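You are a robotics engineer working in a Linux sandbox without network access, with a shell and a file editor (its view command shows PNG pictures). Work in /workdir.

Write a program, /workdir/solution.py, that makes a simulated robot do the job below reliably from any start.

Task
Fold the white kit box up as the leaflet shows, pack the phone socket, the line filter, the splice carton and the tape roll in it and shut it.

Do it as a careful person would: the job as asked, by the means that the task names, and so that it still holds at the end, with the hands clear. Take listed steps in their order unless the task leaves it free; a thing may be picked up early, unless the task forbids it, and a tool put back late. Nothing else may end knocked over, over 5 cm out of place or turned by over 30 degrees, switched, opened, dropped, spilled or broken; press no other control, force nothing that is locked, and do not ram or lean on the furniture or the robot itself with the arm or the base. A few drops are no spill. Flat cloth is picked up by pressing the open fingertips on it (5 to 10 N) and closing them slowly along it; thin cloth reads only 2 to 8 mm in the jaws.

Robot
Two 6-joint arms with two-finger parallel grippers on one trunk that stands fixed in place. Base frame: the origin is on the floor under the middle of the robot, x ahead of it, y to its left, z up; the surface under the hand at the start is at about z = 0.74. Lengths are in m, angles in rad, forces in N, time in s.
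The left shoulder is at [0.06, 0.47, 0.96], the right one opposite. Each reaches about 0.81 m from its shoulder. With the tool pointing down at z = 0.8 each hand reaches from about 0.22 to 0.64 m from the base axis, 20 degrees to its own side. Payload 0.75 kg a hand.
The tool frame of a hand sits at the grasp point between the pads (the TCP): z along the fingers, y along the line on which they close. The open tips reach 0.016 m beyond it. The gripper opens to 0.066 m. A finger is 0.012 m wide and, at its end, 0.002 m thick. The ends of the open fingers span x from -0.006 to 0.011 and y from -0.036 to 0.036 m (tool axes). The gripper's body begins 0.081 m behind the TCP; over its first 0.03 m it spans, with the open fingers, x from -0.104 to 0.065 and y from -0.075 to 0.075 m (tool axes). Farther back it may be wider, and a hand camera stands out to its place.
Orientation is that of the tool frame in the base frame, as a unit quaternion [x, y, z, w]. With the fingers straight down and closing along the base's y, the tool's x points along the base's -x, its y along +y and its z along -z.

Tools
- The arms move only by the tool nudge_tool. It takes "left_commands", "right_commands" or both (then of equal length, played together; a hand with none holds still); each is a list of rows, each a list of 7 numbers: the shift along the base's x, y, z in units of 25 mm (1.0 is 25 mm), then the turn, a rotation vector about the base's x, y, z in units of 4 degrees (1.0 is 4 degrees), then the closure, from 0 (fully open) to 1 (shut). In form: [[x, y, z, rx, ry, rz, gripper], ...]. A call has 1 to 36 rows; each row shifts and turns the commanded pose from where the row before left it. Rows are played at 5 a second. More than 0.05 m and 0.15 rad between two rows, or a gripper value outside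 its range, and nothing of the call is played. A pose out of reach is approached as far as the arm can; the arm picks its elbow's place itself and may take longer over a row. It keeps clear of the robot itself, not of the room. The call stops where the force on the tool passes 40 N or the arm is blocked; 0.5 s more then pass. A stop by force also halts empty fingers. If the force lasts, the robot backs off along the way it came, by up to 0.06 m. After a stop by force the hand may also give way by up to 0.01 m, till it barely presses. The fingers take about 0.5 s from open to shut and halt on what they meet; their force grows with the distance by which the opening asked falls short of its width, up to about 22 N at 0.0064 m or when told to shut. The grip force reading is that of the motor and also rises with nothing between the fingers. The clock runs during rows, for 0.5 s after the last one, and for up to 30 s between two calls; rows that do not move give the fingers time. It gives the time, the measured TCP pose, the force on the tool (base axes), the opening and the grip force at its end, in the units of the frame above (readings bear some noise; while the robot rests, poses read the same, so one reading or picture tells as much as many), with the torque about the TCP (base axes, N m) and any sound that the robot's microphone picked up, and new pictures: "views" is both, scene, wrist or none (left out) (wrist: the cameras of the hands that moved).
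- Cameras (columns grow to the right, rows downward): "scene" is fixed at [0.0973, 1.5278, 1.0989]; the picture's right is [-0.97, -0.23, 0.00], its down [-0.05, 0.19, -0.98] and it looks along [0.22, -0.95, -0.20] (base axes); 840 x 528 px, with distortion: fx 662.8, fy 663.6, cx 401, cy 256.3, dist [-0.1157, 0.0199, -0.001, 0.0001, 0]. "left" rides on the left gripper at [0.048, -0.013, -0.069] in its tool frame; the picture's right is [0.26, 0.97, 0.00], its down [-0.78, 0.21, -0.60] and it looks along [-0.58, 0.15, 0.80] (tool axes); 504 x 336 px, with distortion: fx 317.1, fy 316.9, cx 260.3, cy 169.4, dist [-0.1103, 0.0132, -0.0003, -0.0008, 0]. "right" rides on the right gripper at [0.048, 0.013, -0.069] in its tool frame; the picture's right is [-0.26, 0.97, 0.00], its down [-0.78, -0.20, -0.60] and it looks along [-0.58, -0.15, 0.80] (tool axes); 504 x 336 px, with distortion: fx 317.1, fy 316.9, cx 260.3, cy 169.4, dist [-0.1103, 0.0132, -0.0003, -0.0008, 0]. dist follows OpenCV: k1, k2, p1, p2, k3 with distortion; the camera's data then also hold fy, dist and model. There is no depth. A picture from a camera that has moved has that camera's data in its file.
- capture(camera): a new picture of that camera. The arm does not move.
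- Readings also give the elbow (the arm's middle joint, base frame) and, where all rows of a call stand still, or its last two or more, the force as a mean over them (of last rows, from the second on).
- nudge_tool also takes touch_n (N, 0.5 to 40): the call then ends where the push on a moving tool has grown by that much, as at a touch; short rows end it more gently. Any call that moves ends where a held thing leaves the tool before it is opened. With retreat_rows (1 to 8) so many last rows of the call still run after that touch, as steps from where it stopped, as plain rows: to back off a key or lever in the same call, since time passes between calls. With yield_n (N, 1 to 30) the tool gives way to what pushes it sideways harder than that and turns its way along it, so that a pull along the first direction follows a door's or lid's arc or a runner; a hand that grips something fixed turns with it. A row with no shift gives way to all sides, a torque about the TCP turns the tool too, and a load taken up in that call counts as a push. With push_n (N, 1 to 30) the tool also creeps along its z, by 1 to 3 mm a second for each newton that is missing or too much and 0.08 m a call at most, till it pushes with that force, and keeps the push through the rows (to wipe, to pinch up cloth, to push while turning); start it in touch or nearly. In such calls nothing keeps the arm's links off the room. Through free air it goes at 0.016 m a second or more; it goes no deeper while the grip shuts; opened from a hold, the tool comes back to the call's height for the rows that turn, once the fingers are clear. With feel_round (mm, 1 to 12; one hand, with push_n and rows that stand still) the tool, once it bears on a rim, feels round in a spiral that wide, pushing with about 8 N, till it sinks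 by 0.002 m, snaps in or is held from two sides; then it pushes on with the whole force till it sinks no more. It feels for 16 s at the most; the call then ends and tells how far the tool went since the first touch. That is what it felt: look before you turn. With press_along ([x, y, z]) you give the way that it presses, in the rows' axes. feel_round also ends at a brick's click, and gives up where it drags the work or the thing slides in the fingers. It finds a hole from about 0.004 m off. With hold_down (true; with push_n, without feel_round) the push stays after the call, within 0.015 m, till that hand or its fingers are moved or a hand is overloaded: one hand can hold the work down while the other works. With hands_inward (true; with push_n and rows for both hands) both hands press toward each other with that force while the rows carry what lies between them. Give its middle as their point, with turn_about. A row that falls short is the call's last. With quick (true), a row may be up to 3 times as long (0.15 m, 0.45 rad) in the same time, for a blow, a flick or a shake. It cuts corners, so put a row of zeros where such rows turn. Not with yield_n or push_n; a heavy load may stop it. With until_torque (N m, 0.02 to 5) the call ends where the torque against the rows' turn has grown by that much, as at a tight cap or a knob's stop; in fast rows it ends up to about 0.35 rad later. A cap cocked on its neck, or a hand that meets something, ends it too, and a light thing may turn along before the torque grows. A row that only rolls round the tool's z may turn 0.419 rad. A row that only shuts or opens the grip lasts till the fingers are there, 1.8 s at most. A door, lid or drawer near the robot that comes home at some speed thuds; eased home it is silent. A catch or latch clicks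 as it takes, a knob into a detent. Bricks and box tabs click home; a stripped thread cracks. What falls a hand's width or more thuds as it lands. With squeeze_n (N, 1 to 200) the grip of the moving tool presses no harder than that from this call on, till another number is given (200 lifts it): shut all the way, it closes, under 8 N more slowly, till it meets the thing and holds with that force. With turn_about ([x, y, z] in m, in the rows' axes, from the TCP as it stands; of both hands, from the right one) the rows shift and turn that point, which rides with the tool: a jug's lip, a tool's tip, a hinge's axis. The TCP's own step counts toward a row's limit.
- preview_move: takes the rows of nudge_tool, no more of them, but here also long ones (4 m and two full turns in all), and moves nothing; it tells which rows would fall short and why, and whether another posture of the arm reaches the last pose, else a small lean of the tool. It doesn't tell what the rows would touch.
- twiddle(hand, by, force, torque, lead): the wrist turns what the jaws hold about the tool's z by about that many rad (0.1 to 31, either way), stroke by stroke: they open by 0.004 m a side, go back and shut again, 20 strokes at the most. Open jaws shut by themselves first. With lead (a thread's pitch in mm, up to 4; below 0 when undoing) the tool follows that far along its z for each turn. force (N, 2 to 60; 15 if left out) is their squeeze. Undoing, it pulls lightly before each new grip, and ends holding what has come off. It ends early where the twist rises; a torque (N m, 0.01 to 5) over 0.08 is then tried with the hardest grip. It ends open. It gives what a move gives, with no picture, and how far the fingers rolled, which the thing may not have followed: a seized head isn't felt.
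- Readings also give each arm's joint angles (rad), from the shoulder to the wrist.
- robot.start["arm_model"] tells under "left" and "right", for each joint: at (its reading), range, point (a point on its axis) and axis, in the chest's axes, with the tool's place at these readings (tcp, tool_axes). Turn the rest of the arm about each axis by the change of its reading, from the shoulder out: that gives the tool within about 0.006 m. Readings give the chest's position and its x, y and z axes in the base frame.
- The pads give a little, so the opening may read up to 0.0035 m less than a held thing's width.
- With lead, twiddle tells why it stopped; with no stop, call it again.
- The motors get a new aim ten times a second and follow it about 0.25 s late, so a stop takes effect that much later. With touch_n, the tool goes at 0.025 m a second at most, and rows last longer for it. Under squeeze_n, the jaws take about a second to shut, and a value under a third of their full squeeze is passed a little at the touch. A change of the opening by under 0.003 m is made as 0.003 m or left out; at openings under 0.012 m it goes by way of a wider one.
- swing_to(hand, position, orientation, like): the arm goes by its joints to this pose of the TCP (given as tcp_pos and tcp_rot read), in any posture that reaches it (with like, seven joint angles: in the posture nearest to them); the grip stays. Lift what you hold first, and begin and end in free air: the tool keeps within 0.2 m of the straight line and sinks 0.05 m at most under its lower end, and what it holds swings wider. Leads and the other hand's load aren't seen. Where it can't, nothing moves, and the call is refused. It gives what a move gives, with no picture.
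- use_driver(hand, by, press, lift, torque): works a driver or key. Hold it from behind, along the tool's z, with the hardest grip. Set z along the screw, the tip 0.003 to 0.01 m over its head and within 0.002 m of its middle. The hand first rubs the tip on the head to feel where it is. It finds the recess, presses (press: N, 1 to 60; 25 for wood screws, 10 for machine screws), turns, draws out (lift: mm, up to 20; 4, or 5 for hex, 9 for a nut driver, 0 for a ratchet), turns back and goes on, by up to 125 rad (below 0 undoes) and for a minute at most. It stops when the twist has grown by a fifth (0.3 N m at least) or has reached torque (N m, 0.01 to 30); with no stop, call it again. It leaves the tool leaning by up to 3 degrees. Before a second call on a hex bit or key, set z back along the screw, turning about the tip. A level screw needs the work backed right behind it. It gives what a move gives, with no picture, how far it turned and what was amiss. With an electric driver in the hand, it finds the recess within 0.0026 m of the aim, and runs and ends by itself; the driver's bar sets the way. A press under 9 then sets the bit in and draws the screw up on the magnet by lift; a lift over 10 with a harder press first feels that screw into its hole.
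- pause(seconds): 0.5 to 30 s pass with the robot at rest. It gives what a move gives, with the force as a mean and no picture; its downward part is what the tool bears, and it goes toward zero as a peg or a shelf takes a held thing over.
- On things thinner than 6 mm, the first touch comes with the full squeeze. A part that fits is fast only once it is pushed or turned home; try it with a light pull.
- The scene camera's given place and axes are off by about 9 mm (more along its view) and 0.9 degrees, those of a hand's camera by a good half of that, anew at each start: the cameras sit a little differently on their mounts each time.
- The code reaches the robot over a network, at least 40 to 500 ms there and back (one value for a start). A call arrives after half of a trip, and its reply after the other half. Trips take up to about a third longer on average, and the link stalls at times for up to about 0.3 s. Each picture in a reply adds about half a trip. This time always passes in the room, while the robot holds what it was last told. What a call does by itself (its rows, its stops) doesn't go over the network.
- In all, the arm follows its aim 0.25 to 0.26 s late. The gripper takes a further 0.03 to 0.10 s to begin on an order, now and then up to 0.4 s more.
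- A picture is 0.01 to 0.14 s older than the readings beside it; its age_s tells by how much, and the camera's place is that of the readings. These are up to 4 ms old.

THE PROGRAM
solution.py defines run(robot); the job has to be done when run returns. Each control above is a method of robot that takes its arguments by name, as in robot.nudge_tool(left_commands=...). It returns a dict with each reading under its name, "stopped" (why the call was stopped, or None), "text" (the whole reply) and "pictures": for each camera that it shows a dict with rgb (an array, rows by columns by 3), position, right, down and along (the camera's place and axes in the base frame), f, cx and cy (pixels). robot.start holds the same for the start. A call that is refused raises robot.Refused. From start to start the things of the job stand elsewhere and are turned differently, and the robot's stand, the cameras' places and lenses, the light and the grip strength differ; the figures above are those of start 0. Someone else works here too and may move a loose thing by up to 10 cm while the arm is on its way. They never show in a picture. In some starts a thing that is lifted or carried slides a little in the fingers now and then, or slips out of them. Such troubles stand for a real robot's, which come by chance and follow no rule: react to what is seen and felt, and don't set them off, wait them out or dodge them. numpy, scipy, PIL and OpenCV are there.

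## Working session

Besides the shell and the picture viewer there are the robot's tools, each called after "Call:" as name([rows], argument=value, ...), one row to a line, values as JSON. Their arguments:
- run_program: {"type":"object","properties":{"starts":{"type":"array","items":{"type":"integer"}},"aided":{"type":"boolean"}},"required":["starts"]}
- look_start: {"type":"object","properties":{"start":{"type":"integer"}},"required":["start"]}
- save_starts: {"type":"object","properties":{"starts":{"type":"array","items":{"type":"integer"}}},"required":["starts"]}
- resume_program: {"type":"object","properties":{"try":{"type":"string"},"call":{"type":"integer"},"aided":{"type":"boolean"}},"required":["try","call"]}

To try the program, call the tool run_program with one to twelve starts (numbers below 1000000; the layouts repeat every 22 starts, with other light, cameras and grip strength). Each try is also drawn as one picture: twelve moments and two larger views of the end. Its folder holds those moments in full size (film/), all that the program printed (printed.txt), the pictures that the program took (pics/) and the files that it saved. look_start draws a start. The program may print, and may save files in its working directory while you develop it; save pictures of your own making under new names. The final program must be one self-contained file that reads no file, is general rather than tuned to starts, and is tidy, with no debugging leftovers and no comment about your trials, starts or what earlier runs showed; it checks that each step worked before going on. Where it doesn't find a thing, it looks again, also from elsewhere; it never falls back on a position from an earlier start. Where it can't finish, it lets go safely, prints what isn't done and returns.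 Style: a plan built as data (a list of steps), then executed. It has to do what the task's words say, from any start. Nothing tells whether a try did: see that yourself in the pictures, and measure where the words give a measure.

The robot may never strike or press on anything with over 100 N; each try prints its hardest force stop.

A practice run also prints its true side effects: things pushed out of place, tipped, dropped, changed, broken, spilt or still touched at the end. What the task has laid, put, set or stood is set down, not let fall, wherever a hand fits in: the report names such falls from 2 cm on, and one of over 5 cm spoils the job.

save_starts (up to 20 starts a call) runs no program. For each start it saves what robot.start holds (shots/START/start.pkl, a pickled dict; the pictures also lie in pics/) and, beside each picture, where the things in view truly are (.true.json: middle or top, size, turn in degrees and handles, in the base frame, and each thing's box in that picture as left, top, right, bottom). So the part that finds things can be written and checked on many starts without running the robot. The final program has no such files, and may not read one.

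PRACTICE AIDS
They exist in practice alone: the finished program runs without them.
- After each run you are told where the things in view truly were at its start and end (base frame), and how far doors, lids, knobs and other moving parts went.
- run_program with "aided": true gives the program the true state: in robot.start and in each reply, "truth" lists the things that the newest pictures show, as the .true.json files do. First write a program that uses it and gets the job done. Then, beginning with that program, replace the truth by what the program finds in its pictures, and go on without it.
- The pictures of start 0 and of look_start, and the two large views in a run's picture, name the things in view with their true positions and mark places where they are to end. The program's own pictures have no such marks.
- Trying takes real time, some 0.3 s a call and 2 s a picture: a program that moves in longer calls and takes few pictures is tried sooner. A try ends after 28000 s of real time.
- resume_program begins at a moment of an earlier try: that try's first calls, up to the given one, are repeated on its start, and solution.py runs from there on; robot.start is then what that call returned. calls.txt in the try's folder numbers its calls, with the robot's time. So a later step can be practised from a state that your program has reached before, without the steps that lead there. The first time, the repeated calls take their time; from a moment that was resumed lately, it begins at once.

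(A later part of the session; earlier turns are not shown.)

```bash
cd /workdir && cat src/e_fold.py src/x5.py
```

```text
# ---------------------------------------------------------------- folding

def leaning(closing, roll=0, pitch=0):
    """Axes of a tool that points down and closes along this direction, rolled about x and then pitched about y."""
    closing = unit(closing)
    return tool_axes(closing * sind(roll) - EZ * cosd(roll), closing * cosd(roll) + EZ * sind(roll)) @ turn(EY, pitch)


def flipped(R):
    """The same grasp with the fingers changed over."""
    return R * [-1, -1, 1]


def easiest(arm, ways, poses_of):
    """Of several ways to make a stroke, the one that leaves the arm most room. Earlier ones are preferred."""
    def merit(numbered):
        poses = poses_of(numbered[1])
        room = arm.room(poses)
        spin = abs(arm.joints_for(poses[0])[5]) if room > 0 else 0
        return min(room, .28) - .004 * numbered[0] - .01 * spin
    return max(enumerate(ways), key=merit)[1]


def slide_box(job, arm, grip, closing, goal):
    """Pinch a standing wall at this point (box axes) and slide the box to its goal."""
    rig, box = job.rig, job.box
    middle = EY * 85
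    start, end = carry(box.frame, middle), carry(goal.frame, middle)

    def frame_at(t):
        R = turn(EZ, box.yaw + (goal.yaw - box.yaw) * t)
        return pose(start + (end - start) * t - R @ middle, R)
    hands = [f(leaning(closing, 0, pitch)) for pitch in (0, 12, -12, 24, -24) for f in (np.array, flipped)]
    hold = placed(grip, easiest(arm, hands, lambda R: [frame_at(t) @ placed(grip, R) for t in (0, .5, 1)]))
    rig.travel(arm, pose(EZ * 70) @ box.frame @ hold, 60, squeeze_n=FULL_SQUEEZE)
    rig.move(arm, box.frame @ hold, Via())
    rig.move(arm, Via(width=0, rows=4), Via(rows=2))
    show(job, '  pinched', arm)
    rig.move(arm, *[pose(EZ * 2) @ frame_at(t) @ hold for t in np.linspace(0, 1, 6)], goal.frame @ hold, Via(), step=12, spin=.05)
    rig.settle(arm)
    job.box = goal
    rig.move(arm, Via(width=56, rows=4), pose(EZ * 70) @ goal.frame @ hold)
    show(job, '  slid', arm)


def pitched(arm, lean):
    """Box axes of a tool that closes across the box and leans toward its arm's own side, its camera below."""
    return leaning(arm.side * EX, 0, -lean)


def corner(point, R, side):
    """The pose that puts the fingertips' lower (1) or upper (-1) corners at this point."""
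    return placed(np.asarray(point, float) - R[:, 0] * side * TIP_WIDTH / 2, R)


def press_on(job, arm, point, lean, force, width=40):
    """Hold the box down with both fingertips."""
    rig, T = job.rig, job.box.frame @ corner(point, pitched(arm, lean), 1)
    rig.travel(arm, pose(EZ * (100 - point[2])) @ T, width, squeeze_n=FULL_SQUEEZE)
    rig.move(arm, pose(EZ * 4) @ T, Via())
    rig.settle(arm)
    rig.move(arm, Via(T, rows=1), Via(force=-EZ * force, rows=3))
    show(job, '  held', arm)


def back_side(job, arm, side):
    """Hold the floor down so near a side wall that one finger keeps the wall from tipping inward."""
    wall_top = 91 + 52 * cosd(min(job.box.angles[f"{side} side"] + 1, 86))
    press_on(job, arm, [(46 - wall_top) * SIDE[side], 55, .5], 35, 16)


def let_up(job, arm, height=100):
    T = arm.true_pose(arm.aim)
    job.rig.move(arm, Via(force=EZ * 0, rows=2), pose(EZ * height) @ T)


def fold_ear(job, arm, side, end):
    """One finger sweeps the ear round; then the jaws press it against its side wall, so that it stays in."""
    rig, frame = job.rig, job.box.frame
    s, e, height = SIDE[side] * -1, (1 if end == "back" else -1), 30
    slant = height / np.tan(np.radians(job.box.angles[f"{side} side"]))

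    def at(R, inward, beyond, width, up=0):
        tips = [s * (91 + slant - inward + width / 2), e * (92.1 + beyond), height + up]
        return Via(frame @ placed(tips, R), width)
    splay = 30 * np.tan(np.radians(max(0, -job.box.angles[f"{side} {end} ear"])))
    sweep = [(-24 - splay, 26, 8), (8, 32, 40), (26, 22, 52), (36, 2, 52), (36, -16, 52), (30, -28, 46)]
    ways = [(22, 8), (32, 8), (40, 8), (42, 12), (48, 16)]
    hand = lambda lean, roll: leaning(arm.side * EX, roll * s * arm.side, -lean)
    lean, roll = easiest(arm, ways, lambda way: [at(hand(*way), *point).pose for point in sweep])
    R, gap = hand(lean, roll), 7 + .35 * roll
    rig.travel(arm, at(R, *sweep[0], 60).pose, 8, squeeze_n=FULL_SQUEEZE)
    rig.move(arm, at(R, *sweep[0]), Via())
    rig.move(arm, *[at(R, *point) for point in sweep[1:]], step=9)
    show(job, f'  swept {lean} {roll}', arm)
    if end == "back":
        rig.move(arm, at(R, slant + gap - 2, -28, gap)._replace(rows=6), Via(rows=2))
        show(job, '  pressed', arm)
        rig.move(arm, at(R, *sweep[-1])._replace(rows=4))
    rig.move(arm, at(R, 36, -10, 52), at(R, 36, 22, 52), at(R, 36, 22, 52, 60), step=14)
    show(job, f'{side} {end} ear', arm)


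def across_front(job, arm, x, path):
    """Waypoints in front of the box from (roll, opening, y, z of the outer fingertip), with the hand turned as suits the arm."""
    def vias(way):
        result = []
        for roll, width, y, z in path:
            R = leaning(EY, roll, way[0] * np.interp(roll, [10, 42], [1, 0]))
            tips = np.array([x, y, z]) + R[:, 1] * width / 2
            result.append(Via(job.box.frame @ placed(tips, flipped(R) if way[1] else R), width))
        return result
    ways = [(pitch, flip) for pitch in (0, -12, -20, -28) for flip in (False, True)]
    way = easiest(arm, ways, lambda way: [via.pose for via in vias(way)])
    say('  way', way, round(arm.room([via.pose for via in vias(way)]), 2))
    return vias(way)


def scoop(job, arm, x, path):
    """Slide a finger under the inner wall's raised edge, then follow this path."""
    rig = job.rig
    above, before, *stroke = across_front(job, arm, x, [(36, 34, -213, 70), (36, 34, -213, 4.4), (36, 34, -213, 2.4),
                                                        (36, 34, -192, 2.4), (36, 34, -183, 11), *path, (36, 60, -215, 45)])
    rig.travel(arm, above.pose, above.width, squeeze_n=FULL_SQUEEZE)
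    rig.move(arm, before, Via())
    rig.settle(arm)
    rig.move(arm, *stroke[:3], step=6)
    rig.move(arm, *stroke[3:-3], Via(), step=9)
    show(job, '  over', arm)
    rig.move(arm, *stroke[-3:])
    show(job, 'scooped', arm)


def scoop_front(job, arm):
    scoop(job, arm, -12, [(36, 50, -165, 24), (36, 60, -145, 48), (36, 60, -128, 59), (36, 66, -145, 48), (36, 66, -185, 42)])


def crease_inner_wall(job, arm):
    scoop(job, arm, 35, [(40, 28, -175, 28), (44, 25, -160, 37), (46, 24, -137, 37), (48, 10, -121, 29), (50, 5, -112, 16),
                         (46, 24, -132, 36), (46, 40, -165, 40)])


def roll_front(job, arm):
    """The outer finger raises the front wall and backs it; the inner one takes the inner wall over the ears."""
    rig = job.rig
    above, *stroke = across_front(job, arm, -35, [
        (45, 66, -185, 55), (45, 66, -160, 15), (45, 66, -148, 4), (45, 66, -136, 4), (45, 66, -132, 12), (47, 66, -128, 27),
        (54, 66, -119, 37), (60, 66, -113.5, 40), (55, 48, -113.5, 40), (40, 46, -113.5, 40), (24, 44, -113.5, 40), (18, 42, -105, 42),
        (12, 40, -96.5, 42), (10, 37, -96, 33), (8, 27, -96, 24), (4, 12, -95.5, 20), (2, 6, -95, 19)])
    rig.travel(arm, above.pose, above.width, squeeze_n=FULL_SQUEEZE)
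    for a, b in ((0, 7), (7, 10), (10, 12), (12, 14), (14, 16)):
        rig.move(arm, *stroke[a:b], Via(), step=7, spin=.07)
        show(job, f'  roll{b}', arm)
    rig.move(arm, Via(width=0, rows=2), Via(rows=3))
    show(job, 'rolled', arm)


def drag_held(job, arm, goal):
    """Slide the box by the wall that this hand pinches."""
    hold = inv(job.box.frame) @ arm.true_pose(arm.aim)
    job.rig.move(arm, pose(EZ * 1.5) @ job.box.frame @ hold, pose(EZ * 1.5) @ goal.frame @ hold, goal.frame @ hold, Via(), step=12)
    job.rig.settle(arm)
    job.box = goal
    job.rig.move(arm, Via(force=-EZ * 12, rows=2))


def lift_lid(job, arm):
    """Pinch the standing flap and lift the lid till the back wall stays off the bench."""
    rig, box = job.rig, job.box

    def at(angle, R, up=0):
        lid = box.but(angles={"back wall": angle, "lid": 0}).placements()["lid"]
        return lid @ placed([0, 328.7, 16 + up], R)
    hands = [f(leaning(EY, 0, pitch)) for pitch in (0, 12, -12) for f in (np.array, flipped)]
    R = easiest(arm, hands, lambda R: [at(angle, R) for angle in (0, 15, 30, 48)])
    rig.travel(arm, at(0, R, 70), 50, squeeze_n=FULL_SQUEEZE)
    rig.move(arm, at(0, R), Via(), Via(width=0, rows=4), Via(rows=2))
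    rig.move(arm, *[at(angle, R) for angle in range(6, 49, 6)], Via(), step=14)
    show(job, '  lifted', arm)
    rig.move(arm, *[at(angle, R) for angle in (40, 30, 20)], Via(), Via(width=50, rows=3), at(20, R, 55))
    show(job, 'lid lifted', arm)


def on_lid(job, arm, y, z, lean=48):
    """A waypoint behind the lid, given by the fingertips' upper corners."""
    return job.box.frame @ corner([0, y, z], pitched(arm, lean), -1)


def raise_back(job, arm):
    """Push the lid up by its far end, then slide down behind it and set the back wall upright."""
    rig, rest = job.rig, job.box.angles["back wall"] + .78 * job.box.angles["lid"]
    arc = lambda radius, angle: on_lid(job, arm, 94.6 + radius * cosd(angle), radius * sind(angle))
    rig.travel(arm, arc(300, rest + 12), 40, squeeze_n=FULL_SQUEEZE)
    rig.move(arm, arc(275, rest - 8), arc(215, rest - 7), *[arc(np.interp(a, [20, 84], [208, 188]), a) for a in np.linspace(rest, 85, 8)])
    show(job, '  lid up', arm)
    rig.move(arm, on_lid(job, arm, 104, 88), on_lid(job, arm, 96, 60), on_lid(job, arm, 94, 44), Via(), step=14)
    show(job, 'back up', arm)


def shut_lid(job, arm, helper):
    rig = job.rig
    arc = lambda radius, angle, lean: on_lid(job, arm, 94.6 + radius * cosd(angle), 53 + radius * sind(angle), lean)
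    for stage in ([(10, 95, 48), (24, 110, 48), (28, 125, 46)], [(32, 140, 42), (40, 150, 38)], [(60, 160, 36), (75, 164, 35)], [(95, 169, 35), (105, 173, 35)]):
        rig.move(arm, *[arc(*point) for point in stage], step=7)
        show(job, f'  lid {stage[-1]}', arm)
    T = helper.true_pose(helper.aim)
    rig.move(helper, Via(force=EZ * 0, rows=2), pose([0, -15, 6]) @ T, pose([0, -80, 60]) @ T)
    rig.move(arm, arc(150, 176, 25), arc(160, 179, 20), Via(force=-EZ * 10, rows=3), Via(rows=3), step=8)
    show(job, '  pressed', arm)
    let_up(job, arm, 6); show(job, '  eased', arm)
    let_up(job, arm, 120)
V=[dict(s0=7,s1=6,n=20,h=2,stages=(23,)),dict(s0=6,s1=5,n=21,h=0,stages=())]
FAKE=os.environ.get('FAKE')
def look(job):
    job.rig.robot.capture(camera='scene'); cheat(job)
def fk(job,**k):
    if FAKE: job.box.angles.update({n:k[a] for n,a in AB.items() if a in k})
def home(job,tol=22):
    for i in range(2):
        cheat(job); b=job.box
        if abs(b.yaw)<5 and -tol<b.x-385<14 and abs(b.y-165)<tol: break
        slide_box(job,job.left,[-94,0,18],EX,Box(390,165,0,b.angles))
def crease(job,name,goal,over,top=45):
    if name!='left side': home(job)
    cheat(job); c=Crease(job,job.left,name,top); say('#',name,c.sense,c.pitch,round(c.press)); k=START//2; sh=c.sh
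    c.sh=lambda tag: None if tag in('close','back') else sh(tag)
    for i in range(9):
        c.inspect(); a=c.angle()
        if a>=goal: break
        if name!='left side' and job.box.x<355: home(job)
        c.approach(); c.variant=V[(k+i)%2]; OUT.write(f'v{(k+i)%2}')
        try: c.lift() if a<37 else c.fold(over)
        except Trouble as e: say('T',str(e)[:60]); c.release()
        if FAKE: job.box.angles[name]=min(goal,[40,68,90][int(a>=24)+int(a>=60)])
def creases(job):
    crease(job,'left side',62,146); home(job)
    crease(job,'right side',72,146); crease(job,'left side',72,146)
    for n in('left lid wing','right lid wing','lid flap'): crease(job,n,85,174)
    crease(job,'inner wall',7,0,36)
    home(job,12)
    job.rig.travel(job.left,job.parking(job.left)); look(job); show(job,'CREASED')
def front(job):
    L,R=job.left,job.right
    for s in('right','left'):
        if job.box.angles[s+' front ear']>60: continue
        back_side(job,L,s); look(job); fold_ear(job,R,s,'front'); look(job)
        if not FAKE and job.box.angles[s+' front ear']<55: raise Trouble('ear')
        if s=='left': scoop_front(job,R)
        let_up(job,L)
    look(job); show(job,'EARS')
    press_on(job,L,[0,-104,.5],50,18,8); look(job); crease_inner_wall(job,R); let_up(job,L); look(job)
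    press_on(job,L,[0,55,.5],35,16); look(job); show(job,'INNER')
    roll_front(job,R); fk(job,FW=90,IW=90,WT=90,LS=90,RS=90,LFE=90,RFE=90); look(job)
    if not FAKE and job.box.angles['inner wall']<50: raise Trouble('roll')
    let_up(job,L); drag_held(job,R,Box(390,60,0,job.box.angles)); look(job); show(job,'FRONT')
def back(job):
    L,R=job.left,job.right
    for s in('right','left'): fold_ear(job,L,s,'back'); look(job)
    lift_lid(job,L); fk(job,BW=19); look(job); raise_back(job,L); look(job)
    job.rig.move(L,on_lid(job,L,104,88),on_lid(job,L,120,185),on_lid(job,L,220,160),on_lid(job,L,290,170)); fk(job,BW=45,LID=16)
    T=R.true_pose(R.aim); job.rig.move(R,Via(force=EZ*0,rows=1),Via(width=40,rows=3),pose(EZ*90)@T); look(job); show(job,'BACK')
def shut(job):
    L,R=job.left,job.right
    press_on(job,R,[0,-92.3,53],45,10,56); raise_back(job,L); shut_lid(job,L,R); look(job); show(job,'SHUT')
    job.rig.robot.pause(seconds=5); look(job); show(job,'later')
def main(robot):
    SNAP.update({'roll':'left','lid (':'scene','lid up':'scene','back up':'scene'})
    job=start(robot,33)
    if robot.start['time_s']<1: creases(job)
    else:
        for n in('left side','right side'):
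            look(job); c=Crease(job,job.left,n); c.approach(); c.fold(158)
    look(job); home(job,12); look(job); front(job); back(job); shut(job)
```

View /workdir/v/a.png

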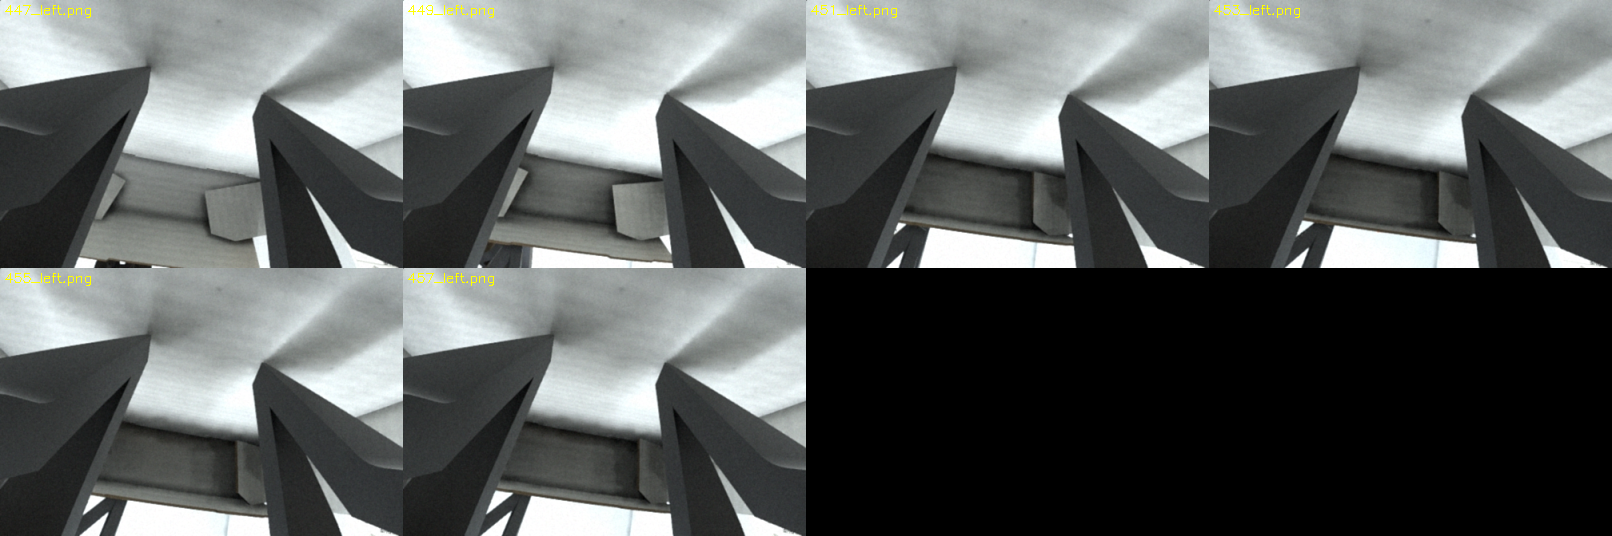

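```bash
cd /workdir && cat src/a_motion.py src/z_dev.py
```

```text
"""Fold the white kit box, pack the four things in it and shut it.

Lengths are in mm and forces in N. Fold angles are in degrees, joint angles in rad.
"""
import re
from collections import namedtuple

import cv2
import numpy as np
from scipy.optimize import least_squares
from scipy.spatial.transform import Rotation


class Trouble(Exception):
    """A step cannot go on as planned."""


# ---------------------------------------------------------------- geometry

EX, EY, EZ = np.eye(3)
inv, norm = np.linalg.inv, np.linalg.norm


def sind(a):
    return np.sin(np.radians(a))


def cosd(a):
    return np.cos(np.radians(a))


def unit(v):
    return np.asarray(v, float) / norm(v)


def expr(v):
    return cv2.Rodrigues(np.array(v, float))[0]


def logr(R):
    return Rotation.from_matrix(R).as_rotvec()


def turn(axis, degrees):
    return expr(np.asarray(axis) * np.radians(degrees))


def pose(p=(0, 0, 0), R=np.eye(3)):
    T = np.eye(4)
    T[:3, :3], T[:3, 3] = R, p
    return T


def twist(x):
    """The pose given by a shift and a rotation vector."""
    return pose(x[:3], expr(x[3:]))


def carry(T, points):
    return np.asarray(points, float) @ T[:3, :3].T + T[:3, 3]


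def heading(T):
    return np.degrees(np.arctan2(T[1, 0], T[0, 0]))


def tool_axes(fingers, closing):
    z = unit(fingers)
    y = unit(closing - z * (closing @ z))
    return np.array([np.cross(y, z), y, z]).T


# ---------------------------------------------------------------- the arms

SIDE = {"left": 1, "right": -1}
UPPER_ARM, FOREARM, HAND = np.array([59.55, 0, 300]), 300, 200
SHOULDER = np.array([60, 470, 960])
LIMITS = np.array([[-3.05, 3.05], [-1.815, 1.22], [.3, 3.1], [-3.05, 3.05], [-1.83, 2.19], [-3.05, 3.05]])
SAG = np.array([0, 2.9, 2.9, 8, 8, 0]) * 1e-6                # rad per N mm of the links' weight
FRICTION = np.array([4, 4.5, 6, 3, 3, 5]) * 1e-3             # rad by which a moving joint trails
GEAR_FRICTION = np.array([0, 1.15, .9, 0, 0, 0]) * 1e-6      # and more of that per N mm of load
COMPLIANCE = np.array([10.5, 3.8, 4.4, 13, 27, 50]) * 1e-6      # rad per N mm of load
TIP = np.array([3.2, 0, 15.3])                        # between the fingertips, tool axes
TIP_THICKNESS, TIP_WIDTH, OPEN = 2.16, 9.7, 66
RECESS = .1                                           # slope at which a finger's inner face recedes from its tip
FULL_SQUEEZE = 200

# A waypoint: tool pose, opening, force on the work, number of rows. None keeps what was.
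Via = namedtuple("Via", "pose width force rows", defaults=(None,) * 4)


def about_y(a):
    c, s = np.cos(a), np.sin(a)
    return np.array([[c, 0, s], [0, 1, 0], [-s, 0, c]])


def about_z(a):
    c, s = np.cos(a), np.sin(a)
    return np.array([[c, -s, 0], [s, c, 0], [0, 0, 1]])


class Arm:
    """One arm's kinematics, their calibration, and the offsets that make the soft joints track."""

    def __init__(self, name, reading):
        self.name, self.side = name, SIDE[name]
        self.shoulder = SHOULDER * [1, self.side, 1]
        self.offsets, self.base, self.tool = np.zeros(6), np.eye(4), np.eye(4)
        self.read(reading)
        self.resync()
        self.width = self.opening
        self.command = self.forward(self.q - self.sag(self.q))

    def links(self, q):
        s = self.side
        R0 = about_z(-s * q[0])
        R1 = R0 @ about_y(q[1])
        R2 = R1 @ about_y(q[2])
        R3 = R2 @ about_z(-s * q[3])
        R4 = R3 @ about_y(q[4])
        R5 = R4 @ about_z(-s * q[5])
        elbow = self.shoulder + R1 @ UPPER_ARM
        wrist = elbow + R2[:, 2] * FOREARM
        points = np.array([self.shoulder, self.shoulder, elbow, wrist, wrist, wrist])
        axes = np.array([-s * EZ, R0[:, 1], R1[:, 1], -s * R2[:, 2], R3[:, 1], -s * R4[:, 2]])
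        return pose(wrist + R5[:, 2] * HAND, R5), points, axes

    def forward(self, q):
        return self.links(q)[0]

    def inverse(self, T, near=None):
        s, upper = self.side, norm(UPPER_ARM)
        w = T[:3, 3] - T[:3, 2] * HAND - self.shoulder
        c = (w @ w - upper ** 2 - FOREARM ** 2) / (2 * upper * FOREARM)
        if abs(c) > 1:
            return None
        bend, crank = np.arccos(c), np.arctan2(UPPER_ARM[0], UPPER_ARM[2])
        q0 = -s * np.arctan2(w[1], w[0])
        q1 = np.arctan2(norm(w[:2]), w[2]) - np.arctan2(FOREARM * np.sin(bend), upper + FOREARM * c) - crank
        q2 = bend + crank
        M = (about_z(-s * q0) @ about_y(q1 + q2)).T @ T[:3, :3]
        a, b, g = np.arctan2(M[1, 2], M[0, 2]), np.arccos(np.clip(M[2, 2], -1, 1)), np.arctan2(M[2, 1], -M[2, 0])
        plain = np.array([q0, q1, q2, -s * a, b, -s * g])
        if near is None:
            return plain
        both = [plain, np.array([q0, q1, q2, -s * (a + np.pi), -b, -s * (g + np.pi)])]
        for q in both:
            q[[3, 5]] += 2 * np.pi * np.round((near - q)[[3, 5]] / (2 * np.pi))
        return min(both, key=lambda q: np.abs(q - near).sum())

    def weight(self, q):
        T, points, axes = self.links(q)
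        masses = [(.9, points[1:3].mean(0), 2), (.7, points[2:4].mean(0), 3), (.9, points[3] + T[:3, :3] @ [10, 0, 90], 6)]
        torque = np.zeros(6)
        for kg, at, joints in masses:
            torque[:joints] += (np.cross(axes, at - points) @ (-9.81 * kg * EZ))[:joints]
        return torque

    def sag(self, q):
        return SAG * self.weight(q)

    def read(self, reading):
        value = lambda key: np.array(reading[f"{self.name}_{key}"], float)
        self.reported = pose(value("tcp_pos") * 1000, Rotation.from_quat(value("tcp_rot")).as_matrix())
        coarse = np.delete(value("joint angles"), 2)
        fine = self.inverse(self.reported, coarse)
        self.q = fine if fine is not None and np.abs(fine - coarse).max() < .01 else coarse
        self.opening, self.squeeze, self.felt = float(value("opening")) * 1000, float(value("gripper_force")), value("force")

    def resync(self):
        """After a stop the commanded pose is only roughly known."""
        self.command, self.aim, self.adrift = self.forward(self.q), self.q.copy(), True
        self.drift, self.bias, self.force = np.zeros(6), np.zeros(6), np.zeros(3)

    def true_pose(self, q=None):
        return self.base @ self.forward((self.q if q is None else q) + self.offsets) @ self.tool

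    def joints_for(self, T, near=None):
        q = self.inverse(inv(self.base) @ T @ inv(self.tool), None if near is None else near + self.offsets)
        return None if q is None else q - self.offsets

    def solve(self, T, near=None):
        q = self.joints_for(T, near)
        if q is None or (q < LIMITS[:, 0] + .03).any() or (q > LIMITS[:, 1] - .03).any():
            raise Trouble(f"the {self.name} hand does not reach {np.round(T[:3, 3])}")
        return q

    def room(self, poses):
        """The smallest margin to a joint's limit or a straight wrist along these poses."""
        q, margin = None, 9
        for T in poses:
            q = self.joints_for(T, q)
            if q is None:
                return -9
            margin = min(margin, (q - LIMITS[:, 0]).min(), (LIMITS[:, 1] - q).min(), abs(q[4]) - .1)
        return margin

    def row(self, q, width, force, next_q):
        """One row of nudge_tool, led by the sag, the friction and the wanted force."""
        T, points, axes = self.links(q)
        torque = np.cross(axes, carry(T, TIP) - points) @ force
        step, pressing = q - self.aim, np.sign(torque) * (np.abs(torque) > 1000)
        self.drift = np.clip(self.drift + step / np.where(pressing, .003, .001), -1, 1)
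        yielding = (step * pressing < -1e-4) & ((next_q - q) * pressing < 1e-4)
        self.drift = np.where((pressing != 0) & ~yielding, pressing, self.drift)
        before, weight = self.command, self.weight(q)
        friction = (FRICTION + GEAR_FRICTION * np.abs(weight - torque)) * self.drift
        self.command = self.forward(q - SAG * weight + friction + self.bias + COMPLIANCE * torque)
        self.aim, self.width, self.force = q, width, force
        shift = (self.command - before)[:3, 3] / 25
        spin = np.degrees(logr(self.command[:3, :3] @ before[:3, :3].T)) / 4
        return [*map(float, shift), *map(float, spin), float(np.clip(1 - width / OPEN, 0, 1))]

    def path(self, vias, step=20, spin=.1):
        """Rows (joints, opening, force) that take the fingertips along straight lines."""
        q, width, force, rows = self.aim, self.width, self.force, []
        for via in vias:
            via = via if isinstance(via, Via) else Via(via)
            A = self.true_pose(q)
            B = A if via.pose is None else via.pose
            width1 = width if via.width is None else via.width
            force1 = force if via.force is None else np.asarray(via.force, float)
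            a, b, v = carry(A, TIP), carry(B, TIP), logr(B[:3, :3] @ A[:3, :3].T)
            n = via.rows or int(max(1, np.ceil(norm(b - a) / step), np.ceil(norm(v) / spin)))
            t = 0
            while t < 1 - 1e-6:
                dt = min(1 / n, 1 - t)
                while True:
                    R = expr(v * (t + dt)) @ A[:3, :3]
                    q1 = self.solve(pose(a + (b - a) * (t + dt) - R @ TIP, R), q)
                    if np.abs(q1 - q).max() < .18 or dt < .02 / n:
                        break
                    dt *= .7
                t, q = t + dt, q1
                rows.append((q, width + (width1 - width) * t, force + (force1 - force) * t))
            width, force = width1, force1
        return rows

    def joint_path(self, q, width=None, floor=None):
        """Rows that go to these joint angles through free air, the fingertips no lower than floor."""
        width = self.width if width is None else width
        start = self.aim
        n = int(np.abs((q - start) * [1, 1, 1, .7, .7, .6]).max() / .07) + 1
        while True:
            qs = [start + (q - start) * k / n for k in range(n + 1)]
            if floor is not None:
                qs[1:-1] = [self.lifted(u, floor) for u in qs[1:-1]]
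            Ts = [self.forward(u) for u in qs]
            if all(norm(logr(A[:3, :3] @ B[:3, :3].T)) < .115 and norm((A - B)[:3, 3]) < 32 for A, B in zip(Ts, Ts[1:])):
                return [(u, self.width + (width - self.width) * k / n, np.zeros(3)) for k, u in enumerate(qs) if k]
            n += 1

    def lifted(self, q, floor):
        T = self.true_pose(q)
        short = floor - carry(T, TIP)[2]
        up = self.joints_for(pose(EZ * short) @ T, q) if short > 0 else None
        return q if up is None or np.abs(up - q).max() > .5 else up


class Rig:
    """Plays paths on the robot and keeps the arms' readings."""

    def __init__(self, robot):
        self.robot, self.reply = robot, robot.start
        self.arms = {name: Arm(name, robot.start) for name in SIDE}
        self.left, self.right = self.arms["left"], self.arms["right"]

    def note(self, reply):
        self.reply = reply
        for arm in self.arms.values():
            arm.read(reply)

    def play(self, paths, may_stop=False, **options):
        """Play rows for one arm or both. Returns whether they ran to their end."""
        n = max(map(len, paths.values())) + 2 * ("views" in options)
        paths = {arm: rows + rows[-1:] * (n + 1 - len(rows)) for arm, rows in paths.items()}
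        i = 0
        while i < n:
            chunk = range(i, min(i + 36, n))
            rows = {f"{arm.name}_commands": [arm.row(*p[k], p[k + 1][0]) for k in chunk] for arm, p in paths.items()}
            extra = {key: value for key, value in options.items() if key != "views" or chunk.stop == n}
            if any(norm(r[:3]) > 1.95 or norm(r[3:6]) > 2.1 for hand in rows.values() for r in hand):
                extra["quick"] = True
            self.note(self.robot.nudge_tool(**rows, **extra))
            i, text = chunk.stop, self.reply["text"]
            if self.reply["stopped"] or "out of reach" in text:
                for arm in paths:
                    arm.resync()
                slipped = re.search(r"stopped in row (\d+).*held thing left", text)
                if may_stop:
                    return False
                if not slipped:
                    raise Trouble(f"a move was stopped: {self.reply['stopped'] or 'out of reach'}")
                i = chunk.start + int(slipped[1])
        return True

    def move(self, arm, *vias, step=20, spin=.1, **options):
        return self.play({arm: arm.path(vias, step, spin)}, **options)

    def travel(self, arm, T, width=None, **options):
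        """Go to a pose by the joints, no lower than its two ends."""
        if arm.adrift:
            self.swing(arm, arm.true_pose(), arm.q)
        floor = min(carry(T, TIP)[2], carry(arm.true_pose(arm.aim), TIP)[2])
        arm.bias = np.zeros(6)
        return self.play({arm: arm.joint_path(arm.solve(T), width, floor)}, **options)

    def swing(self, arm, T, near=None):
        """Go to a pose in the robot's own way; afterwards the commanded pose is known exactly."""
        q = arm.solve(T, near)
        C = arm.forward(q)
        self.note(self.robot.swing_to(hand=arm.name, position=list(C[:3, 3] / 1000), like=list(np.insert(q, 2, 0)),
                                      orientation=list(Rotation.from_matrix(C[:3, :3]).as_quat())))
        arm.resync()
        arm.command, arm.adrift = C, False

    def settle(self, arm, within=1.0, tries=2):
        """Take out what is left of the fingertips' error at the end of a move."""
        for _ in range(tries):
            if norm(carry(arm.true_pose(), TIP) - carry(arm.true_pose(arm.aim), TIP)) < within:
                return
            error = arm.aim - arm.q
            large = np.abs(error) > .0012
            arm.bias += np.where(large & (np.sign(error) * arm.drift > .9), .9 * error, 0)
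            arm.drift = np.where(large, np.sign(error), arm.drift)
            self.play({arm: [(arm.aim, arm.width, arm.force)] * 2})


import os, pickle, time, traceback
OUT = open('out.txt', 'w')
_m = re.search(r'(\d+)_start(\d+)', os.getcwd())
RUN, START = (int(_m[1]), int(_m[2])) if _m else (0, int(os.environ.get('START', 14)))
def say(*a): print(*a, file=OUT, flush=True)
def r1(v, n=1): return np.round(np.asarray(v, float), n).tolist()
AB = {'left side':'LS','right side':'RS','left front ear':'LFE','right front ear':'RFE','left back ear':'LBE','right back ear':'RBE','front wall':'FW','wall top':'WT','inner wall':'IW','back wall':'BW','lid':'LID','left lid wing':'LW','right lid wing':'RW','lid flap':'FL'}
class Log:
    def __init__(s, robot):
        s.r = robot; s.start = robot.start; s.Refused = robot.Refused; s.log = [('start', {}, dict(robot.start, pictures=dict(robot.start.get('pictures', {}))))]; s.truth = {}; s.take(robot.start)
    def take(s, r):
        if 'truth' in r: s.truth = {t['name'].replace('white kit box ', '').replace('white kit box', 'box'): t for t in r['truth']}
    def __getattr__(s, n):
        f = getattr(s.r, n)
        def g(**k):
            r = f(**k); s.log.append((n, k, dict(r, pictures=dict(r.get('pictures') or {})))); s.take(r)
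            if n == 'nudge_tool':
                x = [l for l in r['text'].split('\n') if l and not l.startswith(('left_', 'right_', 'time', 'chest', 'left joints', 'right joints', 'stops so', 'picture')) and '.png' not in l]
                if x: say('   !', len(s.log) - 1, ' '.join(x)[:150])
            return r
        return g
def true_box(job):
    th = job.rig.robot.truth
    if 'box' not in th: return None
    b = th['box']; flat = lambda *n: all(k in th and abs(th[k]['now']) < 2 for k in n)
    ref = {'left side': (-91, 0), 'right side': (91, 0), 'front wall': (0, -94.5), 'back wall': (0, 94.6)}
    if flat('front wall'): ref['wall top'] = (0, -146.6)
    if flat('back wall'): ref['lid'] = (0, 146.7)
    a = np.array([(0, 0)] + [v for k, v in ref.items() if k in th]); c = np.array([b['centre'][:2]] + [th[k]['pivot'][:2] for k in ref if k in th]) * 1000
    yaw = np.degrees(np.angle((((c - c.mean(0)) @ [1, 1j]) * ((a - a.mean(0)) @ [1, -1j])).sum())) if len(a) > 2 else b['yaw']
    return Box(*(c.mean(0) - turn(EZ, yaw)[:2, :2] @ a.mean(0)), yaw, {k: th[k]['now'] if k in th and k != 'floor' else job.box.angles[k] for k in PANELS})
SNAP = {}
def show(job, tag, *arms, only=None):
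    for k, cam in SNAP.items():
        if tag.strip().startswith(k): job.rig.robot.capture(camera=cam)
    th = job.rig.robot.truth; t = f"{tag} c{len(job.rig.robot.log)-1} t{job.rig.reply['time_s']:.0f}"; B = inv(job.box.frame)
    for a in arms: t += f" {a.name[0]}{'' if only else str([round(v) for v in carry(B @ a.true_pose(), TIP)]).replace(' ', '')} w{a.opening:.1f} g{a.squeeze:.0f} F{norm(a.felt):.0f}"
    b = true_box(job)
    if b and hasattr(job, 'D'):
        E = B @ job.D @ b.frame; t += f" | {E[0,3]:.1f},{E[1,3]:.1f},{heading(E):.1f}" + (f" z{th['box']['centre'][2]*1000-741:.0f} tilt{th['box']['tilt']}" if th['box']['tilt'] > 1 else '')
    say(t, ' '.join(f"{v}{th[k]['now']:.0f}" for k, v in AB.items() if k in th and (abs(th[k]['now']) > 1.5 if not only else k == only or only == 'inner wall' and k in ('wall top', 'front wall'))))
def cheat(job):
    if os.environ.get('FAKE'): return
    b = true_box(job)
    if b is None: return say('box unseen')
    E = job.D @ b.frame; job.box = Box(E[0, 3], E[1, 3], heading(E), b.angles)
def start(robot, run, park=True):
    if not os.environ.get('FAKE') and not {'left', 'right'} <= set(robot.start.get('pictures') or {}):
        robot.start['pictures'] = pickle.load(open(f'/workdir/shots/{START % 22}/start.pkl', 'rb'))['pictures']
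    job = Job(robot)
    if os.environ.get('FAKE'): job.box = Box(**vars(robot.r.box)); job.D = np.eye(4); job.cameras[job.left].hidden = job.cameras[job.right].hidden = np.zeros((336, 504), np.uint8); job.cameras[job.left].tints = job.cameras[job.right].tints = (.96, .55)
    else: restore(job, f'/workdir/runs/{run:03d}_start{START}/cal.pkl')
    if park:
        job.rig.swing(job.right, job.parking(job.right)); job.rig.swing(job.left, job.parking(job.left)); robot.capture(camera='scene')
    return job
def fresh_cal(robot):
    job = Job(robot); job.find_blank()
    for h, n in (('left', 13), ('right', 8)):
        job.calibrate(h, n); c = job.cameras[job.rig.arms[h]]; say(h, len(c.views), r1(c.misfits, 0))
    b = true_box(job); job.D = job.box.frame @ inv(b.frame); keep(job, 'cal.pkl'); robot.capture(camera='scene'); return job
def keep(job, name):
    pickle.dump(dict(box=vars(job.box), D=getattr(job, 'D', None), cams={a.name: (c.values, c.mount, c.tints, c.hidden) for a, c in job.cameras.items()}), open(name, 'wb'))
def restore(job, name):
    d = pickle.load(open(name, 'rb')); job.box = Box(**d['box'])
    if d['D'] is not None: job.D = d['D']
    for a, c in job.cameras.items():
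        v, c.mount, c.tints, c.hidden = d['cams'][a.name]; c.adopt(v)
def run(robot):
    L = Log(robot); t = time.time()
    try: main(L)
    except Exception: say(traceback.format_exc()[-900:])
    finally: pickle.dump(L.log, open('log.pkl', 'wb')); say('real', round(time.time() - t), 'sim', L.log[-1][2].get('time_s'))
```

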